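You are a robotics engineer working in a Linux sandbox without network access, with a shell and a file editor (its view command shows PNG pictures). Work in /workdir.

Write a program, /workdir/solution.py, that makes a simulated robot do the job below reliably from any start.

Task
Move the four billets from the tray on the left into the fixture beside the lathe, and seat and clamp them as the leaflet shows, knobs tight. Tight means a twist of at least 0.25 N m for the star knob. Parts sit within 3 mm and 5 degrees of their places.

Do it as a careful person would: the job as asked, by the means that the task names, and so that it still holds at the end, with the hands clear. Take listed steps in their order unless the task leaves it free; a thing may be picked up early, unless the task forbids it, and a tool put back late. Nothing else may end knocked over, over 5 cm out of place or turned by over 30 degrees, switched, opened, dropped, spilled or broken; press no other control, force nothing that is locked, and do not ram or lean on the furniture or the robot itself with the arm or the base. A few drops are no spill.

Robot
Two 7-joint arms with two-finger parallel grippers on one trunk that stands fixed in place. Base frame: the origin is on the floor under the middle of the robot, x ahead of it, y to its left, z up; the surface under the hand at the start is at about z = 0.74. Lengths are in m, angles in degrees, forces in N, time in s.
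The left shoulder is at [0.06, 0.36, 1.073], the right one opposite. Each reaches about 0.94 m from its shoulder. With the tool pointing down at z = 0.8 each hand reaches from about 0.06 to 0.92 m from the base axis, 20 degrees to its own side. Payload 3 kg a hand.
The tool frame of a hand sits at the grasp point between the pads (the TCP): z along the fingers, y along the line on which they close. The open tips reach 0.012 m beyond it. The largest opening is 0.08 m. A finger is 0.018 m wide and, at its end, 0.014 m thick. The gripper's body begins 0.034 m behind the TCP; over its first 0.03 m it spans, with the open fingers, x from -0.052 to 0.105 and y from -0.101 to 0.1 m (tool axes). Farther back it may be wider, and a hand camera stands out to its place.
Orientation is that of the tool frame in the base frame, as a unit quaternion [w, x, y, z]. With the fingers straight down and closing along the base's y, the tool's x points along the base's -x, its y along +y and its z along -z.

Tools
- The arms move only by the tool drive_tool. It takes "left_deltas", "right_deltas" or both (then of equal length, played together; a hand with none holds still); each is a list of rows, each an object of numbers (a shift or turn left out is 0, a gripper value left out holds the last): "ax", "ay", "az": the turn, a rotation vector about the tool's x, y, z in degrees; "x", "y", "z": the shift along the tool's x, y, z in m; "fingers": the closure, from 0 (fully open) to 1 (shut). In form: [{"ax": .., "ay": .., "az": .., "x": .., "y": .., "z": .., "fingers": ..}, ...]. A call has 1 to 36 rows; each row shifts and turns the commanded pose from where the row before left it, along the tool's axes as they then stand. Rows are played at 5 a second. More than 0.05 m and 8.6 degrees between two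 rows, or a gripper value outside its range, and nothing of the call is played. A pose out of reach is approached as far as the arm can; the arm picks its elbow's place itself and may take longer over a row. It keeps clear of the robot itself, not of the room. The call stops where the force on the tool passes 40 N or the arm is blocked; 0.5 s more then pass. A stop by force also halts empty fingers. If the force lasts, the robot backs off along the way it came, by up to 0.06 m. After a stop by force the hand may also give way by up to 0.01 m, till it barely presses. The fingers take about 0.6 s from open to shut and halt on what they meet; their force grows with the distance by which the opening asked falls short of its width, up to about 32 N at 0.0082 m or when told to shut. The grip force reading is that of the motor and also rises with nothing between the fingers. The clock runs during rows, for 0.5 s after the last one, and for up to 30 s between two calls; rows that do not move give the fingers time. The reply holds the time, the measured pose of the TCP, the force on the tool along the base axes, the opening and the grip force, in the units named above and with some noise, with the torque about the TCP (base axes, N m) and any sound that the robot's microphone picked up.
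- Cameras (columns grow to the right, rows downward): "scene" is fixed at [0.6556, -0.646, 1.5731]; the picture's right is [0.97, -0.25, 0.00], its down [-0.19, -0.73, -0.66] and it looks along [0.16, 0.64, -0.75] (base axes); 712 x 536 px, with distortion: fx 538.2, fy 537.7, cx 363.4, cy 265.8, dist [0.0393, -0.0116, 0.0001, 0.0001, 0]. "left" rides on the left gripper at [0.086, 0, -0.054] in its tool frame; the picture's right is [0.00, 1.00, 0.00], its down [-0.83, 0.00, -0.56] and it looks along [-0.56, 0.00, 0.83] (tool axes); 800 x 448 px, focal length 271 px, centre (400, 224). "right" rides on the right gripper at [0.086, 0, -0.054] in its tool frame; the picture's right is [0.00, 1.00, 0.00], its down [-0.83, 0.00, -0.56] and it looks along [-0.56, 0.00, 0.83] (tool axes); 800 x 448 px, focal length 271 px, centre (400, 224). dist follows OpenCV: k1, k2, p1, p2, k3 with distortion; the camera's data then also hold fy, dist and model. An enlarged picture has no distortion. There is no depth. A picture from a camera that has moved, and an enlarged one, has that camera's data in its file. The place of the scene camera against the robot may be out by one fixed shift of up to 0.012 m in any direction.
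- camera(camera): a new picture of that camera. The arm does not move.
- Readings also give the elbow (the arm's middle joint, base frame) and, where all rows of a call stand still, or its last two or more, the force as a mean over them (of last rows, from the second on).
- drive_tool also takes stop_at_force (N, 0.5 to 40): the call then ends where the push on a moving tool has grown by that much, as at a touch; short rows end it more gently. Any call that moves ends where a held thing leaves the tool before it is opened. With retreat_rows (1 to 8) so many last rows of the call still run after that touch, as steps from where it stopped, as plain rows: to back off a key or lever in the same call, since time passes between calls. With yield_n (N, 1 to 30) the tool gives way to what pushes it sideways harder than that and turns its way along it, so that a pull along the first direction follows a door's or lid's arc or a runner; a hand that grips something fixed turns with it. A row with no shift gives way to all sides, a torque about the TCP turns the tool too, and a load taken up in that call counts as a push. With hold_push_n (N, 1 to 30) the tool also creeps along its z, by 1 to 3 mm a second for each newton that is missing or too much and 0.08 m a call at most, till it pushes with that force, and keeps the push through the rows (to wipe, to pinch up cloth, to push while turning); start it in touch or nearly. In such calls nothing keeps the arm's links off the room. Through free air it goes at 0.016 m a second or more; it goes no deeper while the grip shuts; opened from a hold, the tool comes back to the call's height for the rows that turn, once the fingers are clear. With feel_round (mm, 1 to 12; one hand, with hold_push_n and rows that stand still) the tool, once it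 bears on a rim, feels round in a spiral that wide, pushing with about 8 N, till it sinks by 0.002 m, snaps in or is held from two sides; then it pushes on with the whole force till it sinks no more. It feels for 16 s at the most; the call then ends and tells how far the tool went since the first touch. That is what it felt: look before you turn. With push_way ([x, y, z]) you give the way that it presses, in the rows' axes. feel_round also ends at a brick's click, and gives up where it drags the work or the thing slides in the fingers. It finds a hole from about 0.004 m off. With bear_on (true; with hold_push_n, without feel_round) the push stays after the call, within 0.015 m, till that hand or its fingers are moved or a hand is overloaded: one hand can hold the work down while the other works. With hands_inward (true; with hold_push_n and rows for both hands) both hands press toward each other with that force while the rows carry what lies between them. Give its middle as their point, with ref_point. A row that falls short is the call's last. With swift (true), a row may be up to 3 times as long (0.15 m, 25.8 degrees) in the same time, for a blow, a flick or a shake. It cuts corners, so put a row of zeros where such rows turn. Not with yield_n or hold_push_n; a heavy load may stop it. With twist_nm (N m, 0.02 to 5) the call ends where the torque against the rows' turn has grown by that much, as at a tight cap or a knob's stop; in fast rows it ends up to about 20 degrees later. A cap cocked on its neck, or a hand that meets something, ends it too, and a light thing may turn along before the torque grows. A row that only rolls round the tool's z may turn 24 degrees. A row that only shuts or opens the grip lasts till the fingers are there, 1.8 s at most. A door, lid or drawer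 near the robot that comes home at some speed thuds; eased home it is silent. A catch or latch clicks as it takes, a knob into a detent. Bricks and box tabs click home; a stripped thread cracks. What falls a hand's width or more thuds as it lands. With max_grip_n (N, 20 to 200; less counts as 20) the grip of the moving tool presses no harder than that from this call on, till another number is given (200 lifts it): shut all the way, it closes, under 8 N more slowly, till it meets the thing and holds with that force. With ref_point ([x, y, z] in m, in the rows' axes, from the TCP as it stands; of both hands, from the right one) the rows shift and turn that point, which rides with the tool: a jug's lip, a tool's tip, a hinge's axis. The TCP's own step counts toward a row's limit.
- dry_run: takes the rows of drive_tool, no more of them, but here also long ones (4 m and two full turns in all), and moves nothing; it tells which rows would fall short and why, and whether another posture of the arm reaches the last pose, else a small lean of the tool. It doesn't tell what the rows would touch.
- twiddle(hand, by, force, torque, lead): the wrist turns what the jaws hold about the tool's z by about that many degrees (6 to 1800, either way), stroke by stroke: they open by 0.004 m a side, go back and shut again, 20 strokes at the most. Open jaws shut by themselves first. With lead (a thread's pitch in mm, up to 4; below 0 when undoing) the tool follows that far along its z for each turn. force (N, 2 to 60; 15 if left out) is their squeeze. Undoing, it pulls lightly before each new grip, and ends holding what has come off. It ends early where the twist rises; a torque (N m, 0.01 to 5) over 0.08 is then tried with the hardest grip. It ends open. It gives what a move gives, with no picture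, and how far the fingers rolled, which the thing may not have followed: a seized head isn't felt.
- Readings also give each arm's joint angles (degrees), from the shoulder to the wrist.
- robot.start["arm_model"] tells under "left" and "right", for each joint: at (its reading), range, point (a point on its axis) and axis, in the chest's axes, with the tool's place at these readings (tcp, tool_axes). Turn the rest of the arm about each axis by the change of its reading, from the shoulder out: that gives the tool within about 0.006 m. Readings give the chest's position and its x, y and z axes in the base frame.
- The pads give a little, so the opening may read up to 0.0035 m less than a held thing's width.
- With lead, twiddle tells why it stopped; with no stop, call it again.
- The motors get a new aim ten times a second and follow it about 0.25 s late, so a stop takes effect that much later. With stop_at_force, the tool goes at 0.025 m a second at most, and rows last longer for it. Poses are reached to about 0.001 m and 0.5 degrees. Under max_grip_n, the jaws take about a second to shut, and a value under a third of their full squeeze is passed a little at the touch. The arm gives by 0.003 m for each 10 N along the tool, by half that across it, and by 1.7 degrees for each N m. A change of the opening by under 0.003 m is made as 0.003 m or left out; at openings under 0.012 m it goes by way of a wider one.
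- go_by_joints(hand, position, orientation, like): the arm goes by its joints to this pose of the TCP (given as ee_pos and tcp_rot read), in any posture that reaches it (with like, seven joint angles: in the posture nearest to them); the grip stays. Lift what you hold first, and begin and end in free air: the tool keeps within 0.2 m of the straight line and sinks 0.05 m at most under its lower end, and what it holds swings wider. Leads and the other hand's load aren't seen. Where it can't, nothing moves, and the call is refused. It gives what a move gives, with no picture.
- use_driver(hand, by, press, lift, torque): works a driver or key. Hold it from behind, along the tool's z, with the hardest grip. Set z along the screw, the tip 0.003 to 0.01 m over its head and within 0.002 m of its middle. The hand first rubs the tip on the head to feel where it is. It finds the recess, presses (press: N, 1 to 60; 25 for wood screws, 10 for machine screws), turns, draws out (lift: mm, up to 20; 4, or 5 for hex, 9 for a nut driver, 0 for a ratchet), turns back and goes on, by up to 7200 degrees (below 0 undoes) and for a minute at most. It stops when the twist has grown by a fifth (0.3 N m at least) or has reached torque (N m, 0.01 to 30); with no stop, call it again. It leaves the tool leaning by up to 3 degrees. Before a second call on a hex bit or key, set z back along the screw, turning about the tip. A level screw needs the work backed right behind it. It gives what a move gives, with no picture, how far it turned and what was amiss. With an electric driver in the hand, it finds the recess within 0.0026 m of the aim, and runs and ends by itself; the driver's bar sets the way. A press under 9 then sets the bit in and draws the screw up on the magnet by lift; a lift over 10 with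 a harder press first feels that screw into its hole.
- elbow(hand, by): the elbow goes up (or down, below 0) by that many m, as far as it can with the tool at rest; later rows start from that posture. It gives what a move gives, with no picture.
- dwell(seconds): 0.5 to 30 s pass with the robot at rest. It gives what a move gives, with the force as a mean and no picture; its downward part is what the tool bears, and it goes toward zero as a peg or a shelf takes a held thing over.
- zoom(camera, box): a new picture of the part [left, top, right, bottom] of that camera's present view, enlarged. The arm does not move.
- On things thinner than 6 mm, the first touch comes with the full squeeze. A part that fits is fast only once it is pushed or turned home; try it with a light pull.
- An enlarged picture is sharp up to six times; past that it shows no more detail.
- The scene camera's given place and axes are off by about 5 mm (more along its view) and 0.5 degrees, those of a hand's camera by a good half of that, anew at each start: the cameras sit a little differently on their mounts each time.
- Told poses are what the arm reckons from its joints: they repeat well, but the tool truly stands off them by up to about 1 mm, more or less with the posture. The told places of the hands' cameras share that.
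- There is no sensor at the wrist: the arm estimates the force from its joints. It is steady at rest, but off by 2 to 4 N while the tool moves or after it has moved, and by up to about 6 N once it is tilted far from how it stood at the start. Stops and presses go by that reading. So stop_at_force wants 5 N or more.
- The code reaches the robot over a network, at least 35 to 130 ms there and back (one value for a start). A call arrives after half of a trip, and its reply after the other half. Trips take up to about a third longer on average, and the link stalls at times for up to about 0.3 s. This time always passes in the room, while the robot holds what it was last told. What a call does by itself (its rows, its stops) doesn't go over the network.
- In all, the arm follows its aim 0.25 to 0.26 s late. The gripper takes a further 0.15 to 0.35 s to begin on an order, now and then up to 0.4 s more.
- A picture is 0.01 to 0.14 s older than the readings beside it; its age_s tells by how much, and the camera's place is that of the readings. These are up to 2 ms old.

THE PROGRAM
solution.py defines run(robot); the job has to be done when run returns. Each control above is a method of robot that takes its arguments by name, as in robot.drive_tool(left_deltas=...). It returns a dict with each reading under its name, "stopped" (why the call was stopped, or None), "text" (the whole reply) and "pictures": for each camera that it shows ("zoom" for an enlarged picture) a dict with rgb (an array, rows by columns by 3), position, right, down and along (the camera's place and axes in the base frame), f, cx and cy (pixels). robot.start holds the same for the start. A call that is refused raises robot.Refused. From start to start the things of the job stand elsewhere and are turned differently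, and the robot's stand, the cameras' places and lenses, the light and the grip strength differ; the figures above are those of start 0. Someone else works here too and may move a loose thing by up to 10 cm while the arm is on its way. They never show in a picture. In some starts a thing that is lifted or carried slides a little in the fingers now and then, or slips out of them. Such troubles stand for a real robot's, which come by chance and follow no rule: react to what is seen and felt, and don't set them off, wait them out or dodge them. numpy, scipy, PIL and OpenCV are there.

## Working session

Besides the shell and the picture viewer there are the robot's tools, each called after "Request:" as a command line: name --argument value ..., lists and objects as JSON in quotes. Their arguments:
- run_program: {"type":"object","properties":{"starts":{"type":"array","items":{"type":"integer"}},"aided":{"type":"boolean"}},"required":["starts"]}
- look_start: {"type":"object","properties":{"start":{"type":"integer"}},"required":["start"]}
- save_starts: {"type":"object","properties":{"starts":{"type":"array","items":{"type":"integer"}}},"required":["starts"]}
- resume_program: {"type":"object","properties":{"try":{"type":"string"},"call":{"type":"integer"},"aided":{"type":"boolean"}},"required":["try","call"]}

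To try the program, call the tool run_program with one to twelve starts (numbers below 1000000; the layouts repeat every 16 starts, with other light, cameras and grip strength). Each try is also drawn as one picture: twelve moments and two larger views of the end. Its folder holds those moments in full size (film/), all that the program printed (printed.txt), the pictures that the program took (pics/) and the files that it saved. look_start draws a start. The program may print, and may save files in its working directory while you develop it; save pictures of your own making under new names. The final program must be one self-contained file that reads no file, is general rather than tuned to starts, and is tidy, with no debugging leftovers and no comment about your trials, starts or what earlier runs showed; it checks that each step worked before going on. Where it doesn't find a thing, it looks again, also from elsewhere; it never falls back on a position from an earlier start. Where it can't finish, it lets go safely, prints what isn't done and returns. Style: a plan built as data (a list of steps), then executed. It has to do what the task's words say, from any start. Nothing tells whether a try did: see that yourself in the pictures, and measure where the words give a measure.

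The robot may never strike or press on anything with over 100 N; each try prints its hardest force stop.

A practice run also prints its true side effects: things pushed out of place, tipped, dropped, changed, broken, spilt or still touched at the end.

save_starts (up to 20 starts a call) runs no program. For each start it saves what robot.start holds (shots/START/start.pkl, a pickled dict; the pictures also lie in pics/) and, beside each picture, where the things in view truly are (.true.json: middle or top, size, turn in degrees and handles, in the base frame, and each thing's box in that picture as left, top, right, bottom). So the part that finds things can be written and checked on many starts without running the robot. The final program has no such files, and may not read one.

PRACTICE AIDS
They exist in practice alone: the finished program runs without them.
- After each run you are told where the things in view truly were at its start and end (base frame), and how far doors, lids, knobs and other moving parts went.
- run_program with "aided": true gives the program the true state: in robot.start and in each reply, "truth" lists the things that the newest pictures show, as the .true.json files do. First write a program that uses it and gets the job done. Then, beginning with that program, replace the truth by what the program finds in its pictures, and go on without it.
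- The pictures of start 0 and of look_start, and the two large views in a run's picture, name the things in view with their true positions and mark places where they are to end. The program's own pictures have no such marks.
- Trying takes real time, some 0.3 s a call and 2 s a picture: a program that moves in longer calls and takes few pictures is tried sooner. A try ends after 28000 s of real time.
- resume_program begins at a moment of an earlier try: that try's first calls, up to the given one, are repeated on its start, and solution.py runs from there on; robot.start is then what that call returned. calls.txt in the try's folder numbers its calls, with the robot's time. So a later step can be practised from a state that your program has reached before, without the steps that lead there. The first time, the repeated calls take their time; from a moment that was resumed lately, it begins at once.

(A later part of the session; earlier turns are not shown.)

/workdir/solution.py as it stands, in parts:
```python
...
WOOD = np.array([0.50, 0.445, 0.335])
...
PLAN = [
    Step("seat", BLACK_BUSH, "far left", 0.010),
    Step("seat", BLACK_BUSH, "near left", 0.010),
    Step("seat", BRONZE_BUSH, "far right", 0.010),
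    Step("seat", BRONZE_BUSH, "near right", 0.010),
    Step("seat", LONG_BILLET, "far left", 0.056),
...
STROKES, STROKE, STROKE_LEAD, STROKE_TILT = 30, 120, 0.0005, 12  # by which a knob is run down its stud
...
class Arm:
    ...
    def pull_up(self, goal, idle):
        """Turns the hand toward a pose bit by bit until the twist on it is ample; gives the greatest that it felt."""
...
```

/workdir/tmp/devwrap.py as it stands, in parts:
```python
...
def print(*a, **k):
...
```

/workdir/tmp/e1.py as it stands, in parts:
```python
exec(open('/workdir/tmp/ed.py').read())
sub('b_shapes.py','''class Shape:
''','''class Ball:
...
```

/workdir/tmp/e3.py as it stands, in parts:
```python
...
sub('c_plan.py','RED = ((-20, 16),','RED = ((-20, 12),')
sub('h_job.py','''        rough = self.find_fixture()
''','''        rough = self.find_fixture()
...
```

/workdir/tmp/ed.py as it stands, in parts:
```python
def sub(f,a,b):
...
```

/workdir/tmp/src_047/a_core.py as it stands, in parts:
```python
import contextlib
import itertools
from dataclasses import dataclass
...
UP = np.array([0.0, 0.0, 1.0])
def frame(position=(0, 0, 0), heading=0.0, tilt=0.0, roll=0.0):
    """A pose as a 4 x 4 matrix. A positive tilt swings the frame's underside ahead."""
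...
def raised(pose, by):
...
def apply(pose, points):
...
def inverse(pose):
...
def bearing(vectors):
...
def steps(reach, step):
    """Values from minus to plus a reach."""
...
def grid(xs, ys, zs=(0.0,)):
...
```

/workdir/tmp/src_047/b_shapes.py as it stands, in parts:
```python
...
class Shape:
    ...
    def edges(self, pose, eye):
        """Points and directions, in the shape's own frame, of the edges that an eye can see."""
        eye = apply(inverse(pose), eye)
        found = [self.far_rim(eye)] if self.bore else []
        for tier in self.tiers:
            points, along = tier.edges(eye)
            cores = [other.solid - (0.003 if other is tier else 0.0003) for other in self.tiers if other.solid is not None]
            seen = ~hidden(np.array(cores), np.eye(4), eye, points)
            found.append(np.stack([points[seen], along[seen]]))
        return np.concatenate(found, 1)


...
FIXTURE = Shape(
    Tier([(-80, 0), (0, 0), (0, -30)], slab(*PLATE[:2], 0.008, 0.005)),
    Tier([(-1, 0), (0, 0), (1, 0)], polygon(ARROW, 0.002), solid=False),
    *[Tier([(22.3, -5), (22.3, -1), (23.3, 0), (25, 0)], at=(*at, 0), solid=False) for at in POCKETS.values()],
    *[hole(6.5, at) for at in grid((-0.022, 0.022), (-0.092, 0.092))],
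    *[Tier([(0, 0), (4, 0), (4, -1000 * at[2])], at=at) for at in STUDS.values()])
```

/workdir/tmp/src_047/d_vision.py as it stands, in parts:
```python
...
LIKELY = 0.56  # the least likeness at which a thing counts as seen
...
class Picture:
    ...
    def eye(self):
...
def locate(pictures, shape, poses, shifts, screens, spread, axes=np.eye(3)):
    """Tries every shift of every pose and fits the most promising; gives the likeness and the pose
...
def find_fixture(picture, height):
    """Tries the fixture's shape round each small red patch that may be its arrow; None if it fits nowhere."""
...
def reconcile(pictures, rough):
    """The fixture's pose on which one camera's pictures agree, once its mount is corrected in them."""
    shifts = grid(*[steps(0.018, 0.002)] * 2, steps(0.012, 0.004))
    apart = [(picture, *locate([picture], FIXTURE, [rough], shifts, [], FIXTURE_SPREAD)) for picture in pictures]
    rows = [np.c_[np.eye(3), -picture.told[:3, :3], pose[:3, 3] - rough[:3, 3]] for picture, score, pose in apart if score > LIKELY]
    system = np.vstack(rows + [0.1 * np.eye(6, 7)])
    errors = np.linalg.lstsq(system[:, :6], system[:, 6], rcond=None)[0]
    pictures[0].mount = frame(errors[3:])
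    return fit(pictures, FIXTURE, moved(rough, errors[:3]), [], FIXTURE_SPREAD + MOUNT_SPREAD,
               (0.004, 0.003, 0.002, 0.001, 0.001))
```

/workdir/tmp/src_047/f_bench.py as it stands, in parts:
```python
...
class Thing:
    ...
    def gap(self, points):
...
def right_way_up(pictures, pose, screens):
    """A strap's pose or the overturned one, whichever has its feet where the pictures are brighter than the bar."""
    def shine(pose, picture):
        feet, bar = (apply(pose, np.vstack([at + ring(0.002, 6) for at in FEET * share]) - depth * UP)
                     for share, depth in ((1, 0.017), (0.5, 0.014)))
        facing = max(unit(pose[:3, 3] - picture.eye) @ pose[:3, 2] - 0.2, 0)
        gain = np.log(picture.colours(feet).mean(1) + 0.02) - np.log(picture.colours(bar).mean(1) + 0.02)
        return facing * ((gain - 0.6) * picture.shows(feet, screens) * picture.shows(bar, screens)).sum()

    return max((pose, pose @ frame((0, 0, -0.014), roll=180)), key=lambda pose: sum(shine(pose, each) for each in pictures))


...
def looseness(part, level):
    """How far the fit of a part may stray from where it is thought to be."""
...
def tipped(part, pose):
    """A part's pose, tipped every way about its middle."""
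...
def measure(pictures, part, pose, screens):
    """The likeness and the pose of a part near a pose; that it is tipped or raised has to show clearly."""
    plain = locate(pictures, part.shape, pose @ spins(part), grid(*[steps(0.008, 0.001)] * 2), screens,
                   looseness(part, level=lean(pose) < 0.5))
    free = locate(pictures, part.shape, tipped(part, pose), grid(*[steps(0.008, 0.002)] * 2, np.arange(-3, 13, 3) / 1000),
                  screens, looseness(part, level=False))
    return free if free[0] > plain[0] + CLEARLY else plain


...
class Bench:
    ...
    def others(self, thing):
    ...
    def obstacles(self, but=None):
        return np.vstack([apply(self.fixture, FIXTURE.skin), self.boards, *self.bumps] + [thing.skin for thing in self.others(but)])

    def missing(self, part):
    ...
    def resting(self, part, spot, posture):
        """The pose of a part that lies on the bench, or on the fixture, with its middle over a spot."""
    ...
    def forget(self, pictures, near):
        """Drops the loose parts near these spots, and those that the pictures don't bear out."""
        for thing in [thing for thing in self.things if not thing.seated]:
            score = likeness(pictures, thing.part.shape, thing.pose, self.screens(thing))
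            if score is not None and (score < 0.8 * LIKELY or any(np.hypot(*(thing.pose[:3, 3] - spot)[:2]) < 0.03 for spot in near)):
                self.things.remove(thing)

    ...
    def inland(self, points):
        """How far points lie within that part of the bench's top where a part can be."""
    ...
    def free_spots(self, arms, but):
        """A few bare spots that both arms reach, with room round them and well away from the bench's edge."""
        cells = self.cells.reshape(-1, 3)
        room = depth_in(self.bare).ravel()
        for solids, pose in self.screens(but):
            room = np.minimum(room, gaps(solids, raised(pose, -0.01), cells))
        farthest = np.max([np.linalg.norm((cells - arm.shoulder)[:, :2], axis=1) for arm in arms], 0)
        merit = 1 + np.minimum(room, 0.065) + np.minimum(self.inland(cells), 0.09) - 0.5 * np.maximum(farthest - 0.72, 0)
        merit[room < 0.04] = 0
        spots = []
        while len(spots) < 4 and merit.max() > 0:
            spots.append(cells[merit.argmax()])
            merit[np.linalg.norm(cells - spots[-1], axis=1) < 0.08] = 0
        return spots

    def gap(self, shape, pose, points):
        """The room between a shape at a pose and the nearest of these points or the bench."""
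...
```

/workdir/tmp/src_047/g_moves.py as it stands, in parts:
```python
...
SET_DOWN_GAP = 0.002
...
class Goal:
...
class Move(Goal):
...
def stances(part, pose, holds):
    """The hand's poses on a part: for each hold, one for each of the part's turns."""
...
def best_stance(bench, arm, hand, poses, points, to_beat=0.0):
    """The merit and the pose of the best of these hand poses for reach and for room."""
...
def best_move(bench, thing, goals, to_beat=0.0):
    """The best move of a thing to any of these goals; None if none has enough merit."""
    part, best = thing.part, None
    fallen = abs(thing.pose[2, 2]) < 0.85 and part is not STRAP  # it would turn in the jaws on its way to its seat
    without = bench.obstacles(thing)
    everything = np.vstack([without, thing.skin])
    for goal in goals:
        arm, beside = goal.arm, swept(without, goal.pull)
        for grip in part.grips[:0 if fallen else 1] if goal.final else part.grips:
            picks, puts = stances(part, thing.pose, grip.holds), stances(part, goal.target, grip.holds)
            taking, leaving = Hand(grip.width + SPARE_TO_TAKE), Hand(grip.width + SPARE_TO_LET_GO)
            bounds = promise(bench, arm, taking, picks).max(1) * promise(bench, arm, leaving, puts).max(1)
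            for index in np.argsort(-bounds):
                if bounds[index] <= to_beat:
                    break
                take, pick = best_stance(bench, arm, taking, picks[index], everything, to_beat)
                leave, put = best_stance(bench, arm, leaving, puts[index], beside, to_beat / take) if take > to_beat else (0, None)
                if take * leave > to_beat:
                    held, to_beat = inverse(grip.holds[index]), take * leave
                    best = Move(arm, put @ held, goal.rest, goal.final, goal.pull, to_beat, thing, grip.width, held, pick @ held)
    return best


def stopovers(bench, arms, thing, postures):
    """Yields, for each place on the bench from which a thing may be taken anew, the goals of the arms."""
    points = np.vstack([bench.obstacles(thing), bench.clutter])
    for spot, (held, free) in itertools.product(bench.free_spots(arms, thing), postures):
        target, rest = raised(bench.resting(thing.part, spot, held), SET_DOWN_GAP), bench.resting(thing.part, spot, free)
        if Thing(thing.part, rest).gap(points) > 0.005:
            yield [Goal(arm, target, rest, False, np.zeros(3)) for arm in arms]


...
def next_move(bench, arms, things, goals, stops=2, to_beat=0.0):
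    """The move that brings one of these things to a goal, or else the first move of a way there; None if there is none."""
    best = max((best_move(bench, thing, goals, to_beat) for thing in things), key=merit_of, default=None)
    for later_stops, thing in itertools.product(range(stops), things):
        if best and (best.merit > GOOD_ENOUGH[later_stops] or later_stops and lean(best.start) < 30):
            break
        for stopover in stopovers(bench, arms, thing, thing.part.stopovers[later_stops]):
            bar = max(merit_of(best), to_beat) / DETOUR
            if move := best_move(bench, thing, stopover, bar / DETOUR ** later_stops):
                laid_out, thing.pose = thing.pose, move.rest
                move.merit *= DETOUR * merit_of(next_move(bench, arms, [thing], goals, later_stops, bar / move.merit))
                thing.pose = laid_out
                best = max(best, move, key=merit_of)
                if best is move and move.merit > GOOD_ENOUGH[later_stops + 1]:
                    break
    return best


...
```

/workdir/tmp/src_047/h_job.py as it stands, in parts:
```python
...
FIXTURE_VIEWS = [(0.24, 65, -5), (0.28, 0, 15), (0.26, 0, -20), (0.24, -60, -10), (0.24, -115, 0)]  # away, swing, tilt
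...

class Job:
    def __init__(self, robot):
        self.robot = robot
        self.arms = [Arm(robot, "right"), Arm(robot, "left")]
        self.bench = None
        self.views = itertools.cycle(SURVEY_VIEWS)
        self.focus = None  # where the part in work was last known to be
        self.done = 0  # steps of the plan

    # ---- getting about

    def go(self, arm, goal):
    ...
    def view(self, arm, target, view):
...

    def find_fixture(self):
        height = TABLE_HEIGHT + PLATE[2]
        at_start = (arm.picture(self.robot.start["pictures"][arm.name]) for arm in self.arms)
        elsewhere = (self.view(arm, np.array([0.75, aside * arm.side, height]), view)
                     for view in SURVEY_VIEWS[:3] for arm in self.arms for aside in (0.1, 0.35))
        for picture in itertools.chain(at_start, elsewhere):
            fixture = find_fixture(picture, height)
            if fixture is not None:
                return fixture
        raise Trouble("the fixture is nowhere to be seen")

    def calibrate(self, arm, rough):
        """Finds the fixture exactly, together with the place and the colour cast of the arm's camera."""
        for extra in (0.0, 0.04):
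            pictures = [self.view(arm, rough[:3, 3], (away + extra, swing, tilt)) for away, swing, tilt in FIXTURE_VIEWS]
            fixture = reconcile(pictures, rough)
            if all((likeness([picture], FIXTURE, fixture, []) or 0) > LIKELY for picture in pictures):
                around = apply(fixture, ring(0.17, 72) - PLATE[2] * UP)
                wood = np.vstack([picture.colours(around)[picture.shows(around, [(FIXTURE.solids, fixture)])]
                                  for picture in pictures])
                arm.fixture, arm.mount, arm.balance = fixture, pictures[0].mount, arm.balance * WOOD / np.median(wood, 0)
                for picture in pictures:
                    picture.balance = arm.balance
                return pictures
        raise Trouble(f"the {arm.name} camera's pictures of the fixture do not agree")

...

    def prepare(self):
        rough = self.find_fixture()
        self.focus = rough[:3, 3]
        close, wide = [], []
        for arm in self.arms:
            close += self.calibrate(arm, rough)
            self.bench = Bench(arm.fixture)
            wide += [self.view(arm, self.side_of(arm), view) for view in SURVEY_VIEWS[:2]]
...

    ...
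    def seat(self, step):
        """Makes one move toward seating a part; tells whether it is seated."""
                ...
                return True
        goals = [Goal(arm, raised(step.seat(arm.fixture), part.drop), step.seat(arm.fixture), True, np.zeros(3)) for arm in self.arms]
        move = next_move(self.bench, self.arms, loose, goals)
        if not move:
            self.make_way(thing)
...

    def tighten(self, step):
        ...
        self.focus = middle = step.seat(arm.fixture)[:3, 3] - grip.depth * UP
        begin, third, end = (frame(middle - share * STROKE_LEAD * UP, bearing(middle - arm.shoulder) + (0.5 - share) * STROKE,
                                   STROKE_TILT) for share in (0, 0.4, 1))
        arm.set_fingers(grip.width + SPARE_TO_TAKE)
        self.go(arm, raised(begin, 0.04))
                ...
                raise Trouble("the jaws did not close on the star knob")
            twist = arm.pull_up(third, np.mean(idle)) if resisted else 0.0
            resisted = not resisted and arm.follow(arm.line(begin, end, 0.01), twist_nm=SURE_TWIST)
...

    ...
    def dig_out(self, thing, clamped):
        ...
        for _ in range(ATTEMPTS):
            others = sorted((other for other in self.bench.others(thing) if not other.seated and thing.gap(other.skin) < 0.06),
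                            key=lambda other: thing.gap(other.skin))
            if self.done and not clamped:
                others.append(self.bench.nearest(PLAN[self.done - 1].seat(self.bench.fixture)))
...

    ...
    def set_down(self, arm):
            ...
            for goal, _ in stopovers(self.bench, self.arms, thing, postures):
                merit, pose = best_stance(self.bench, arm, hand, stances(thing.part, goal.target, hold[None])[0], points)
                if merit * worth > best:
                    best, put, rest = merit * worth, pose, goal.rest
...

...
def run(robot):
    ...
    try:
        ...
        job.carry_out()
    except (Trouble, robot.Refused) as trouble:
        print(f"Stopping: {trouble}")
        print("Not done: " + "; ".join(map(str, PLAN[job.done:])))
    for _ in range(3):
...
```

```bash
cd /workdir && python - <<'E'
import sys; sys.path.insert(0,'tmp')
from ed import sub
sub('a_core.py','import contextlib\n','''"""Seats and clamps the four billets in the fixture, in the leaflet's order: bushes, billets, straps, knobs.

PLAN lists the steps and Job works through them. The fixture and the parts are found by fitting their shapes to the
edges in the hand cameras' pictures. Each step is checked in a picture, and a knob's tightness by the twist on the hand.
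Lengths are in m and angles in degrees unless a comment says otherwise.
"""
import contextlib
''')
sub('b_shapes.py','''            cores = [other.solid - (0.003 if other is tier else 0.0003) for other in self.tiers if other.solid is not None]
''','''            cores = [other.solid - (0.003 if other is tier else 0.0003)
                     for other in self.tiers if other.solid is not None]
''')
sub('d_vision.py','''    rows = [np.c_[np.eye(3), -picture.told[:3, :3], pose[:3, 3] - rough[:3, 3]] for picture, score, pose in apart if score > LIKELY]
''','''    rows = [np.c_[np.eye(3), -picture.told[:3, :3], pose[:3, 3] - rough[:3, 3]]
            for picture, score, pose in apart if score > LIKELY]
''')
sub('f_bench.py','''    return max((pose, pose @ frame((0, 0, -0.014), roll=180)), key=lambda pose: sum(shine(pose, each) for each in pictures))
''','''    overturned = pose @ frame((0, 0, -0.014), roll=180)
    return max((pose, overturned), key=lambda pose: sum(shine(pose, each) for each in pictures))
''')
sub('f_bench.py','''    free = locate(pictures, part.shape, tipped(part, pose), grid(*[steps(0.008, 0.002)] * 2, np.arange(-3, 13, 3) / 1000),
                  screens, looseness(part, level=False))
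''','''    shifts = grid(*[steps(0.008, 0.002)] * 2, np.arange(-3, 13, 3) / 1000)
    free = locate(pictures, part.shape, tipped(part, pose), shifts, screens, looseness(part, level=False))
''')
sub('f_bench.py','''        return np.vstack([apply(self.fixture, FIXTURE.skin), self.boards, *self.bumps] + [thing.skin for thing in self.others(but)])
''','''        parts = [thing.skin for thing in self.others(but)]
        return np.vstack([apply(self.fixture, FIXTURE.skin), self.boards, *self.bumps, *parts])
''')
sub('f_bench.py','''            if score is not None and (score < 0.8 * LIKELY or any(np.hypot(*(thing.pose[:3, 3] - spot)[:2]) < 0.03 for spot in near)):
''','''            in_doubt = any(np.hypot(*(thing.pose[:3, 3] - spot)[:2]) < 0.03 for spot in near)
            if score is not None and (score < 0.8 * LIKELY or in_doubt):
''')
sub('f_bench.py','''        merit = 1 + np.minimum(room, 0.065) + np.minimum(self.inland(cells), 0.09) - 0.5 * np.maximum(farthest - 0.72, 0)
''','''        stretch = np.maximum(farthest - 0.72, 0)
        merit = 1 + np.minimum(room, 0.065) + np.minimum(self.inland(cells), 0.09) - 0.5 * stretch
''')
sub('g_moves.py','''                leave, put = best_stance(bench, arm, leaving, puts[index], beside, to_beat / take) if take > to_beat else (0, None)
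                if take * leave > to_beat:
                    held, to_beat = inverse(grip.holds[index]), take * leave
                    best = Move(arm, put @ held, goal.rest, goal.final, goal.pull, to_beat, thing, grip.width, held, pick @ held)
''','''                if take <= to_beat:
                    continue
                leave, put = best_stance(bench, arm, leaving, puts[index], beside, to_beat / take)
                if take * leave > to_beat:
                    held, to_beat = inverse(grip.holds[index]), take * leave
                    best = Move(arm, put @ held, goal.rest, goal.final, goal.pull,
                                to_beat, thing, grip.width, held, pick @ held)
''')
sub('g_moves.py','''        target, rest = raised(bench.resting(thing.part, spot, held), SET_DOWN_GAP), bench.resting(thing.part, spot, free)
''','''        target = raised(bench.resting(thing.part, spot, held), SET_DOWN_GAP)
        rest = bench.resting(thing.part, spot, free)
''')
sub('g_moves.py','''    """The move that brings one of these things to a goal, or else the first move of a way there; None if there is none."""''',
'''    """The move that brings one of these things to a goal, or else the first move of a way there, or else None."""''')
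sub('h_job.py','''            pictures = [self.view(arm, rough[:3, 3], (away + extra, swing, tilt)) for away, swing, tilt in FIXTURE_VIEWS]
''','''            pictures = [self.view(arm, rough[:3, 3], (away + extra, *slant)) for away, *slant in FIXTURE_VIEWS]
''')
sub('h_job.py','''                arm.fixture, arm.mount, arm.balance = fixture, pictures[0].mount, arm.balance * WOOD / np.median(wood, 0)
''','''                arm.fixture, arm.mount = fixture, pictures[0].mount
                arm.balance = arm.balance * WOOD / np.median(wood, 0)
''')
sub('h_job.py','''        goals = [Goal(arm, raised(step.seat(arm.fixture), part.drop), step.seat(arm.fixture), True, np.zeros(3)) for arm in self.arms]
''','''        goals = [Goal(arm, raised(step.seat(arm.fixture), part.drop), step.seat(arm.fixture), True, np.zeros(3))
                 for arm in self.arms]
''')
sub('h_job.py','''        begin, third, end = (frame(middle - share * STROKE_LEAD * UP, bearing(middle - arm.shoulder) + (0.5 - share) * STROKE,
                                   STROKE_TILT) for share in (0, 0.4, 1))
''','''        heading = bearing(middle - arm.shoulder)
        begin, midway, end = (frame(middle - share * STROKE_LEAD * UP, heading + (0.5 - share) * STROKE, STROKE_TILT)
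                              for share in (0, 0.4, 1))
''')
sub('h_job.py','arm.pull_up(third,','arm.pull_up(midway,')
sub('h_job.py','''            others = sorted((other for other in self.bench.others(thing) if not other.seated and thing.gap(other.skin) < 0.06),
                            key=lambda other: thing.gap(other.skin))
''','''            others = [other for other in self.bench.others(thing) if not other.seated and thing.gap(other.skin) < 0.06]
            others.sort(key=lambda other: thing.gap(other.skin))
''')
sub('h_job.py','''                merit, pose = best_stance(self.bench, arm, hand, stances(thing.part, goal.target, hold[None])[0], points)
''','''                poses = stances(thing.part, goal.target, hold[None])[0]
                merit, pose = best_stance(self.bench, arm, hand, poses, points)
''')
sub('h_job.py','''    def find_fixture(self):
''','''    def find_fixture(self):
        """Roughly where the fixture is: from the first pictures, or else from further looks over the bench."""
''')
sub('h_job.py','''    def prepare(self):
''','''    def prepare(self):
        """Finds the fixture and the parts, and charts the bench."""
''')
sub('h_job.py','''class Job:
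''','''class Job:
    """Works through the plan with both arms, one at a time."""

''')
sub('h_job.py','''    except (Trouble, robot.Refused) as trouble:
        print(f"Stopping: {trouble}")
''','''    except Exception as trouble:  # whatever it is, the hands have to come clear
        print(f"Stopping: {trouble}")
''')
E
./build.sh && grep -n '.\{121,\}' solution.py; python tmp/smoke.py; tail -20 solution.py
```

```text
1573 solution.py
smoke ok
                    print(f"done: {step}")
            except Trouble as trouble:
                print(f"{step}: {trouble}")
                troubled = True


def run(robot):
    job = Job(robot)
    try:
        job.prepare()
        job.carry_out()
    except Exception as trouble:  # whatever it is, the hands have to come clear
        print(f"Stopping: {trouble}")
        print("Not done: " + "; ".join(map(str, PLAN[job.done:])))
    for _ in range(3):
        try:
            job.free_hands()
            return
        except (Trouble, robot.Refused) as trouble:
            print(f"The hands are not clear yet: {trouble}")
```

```bash
cd /workdir && cp solution.py tmp/solution_048.py
```

```text
(no output)
```

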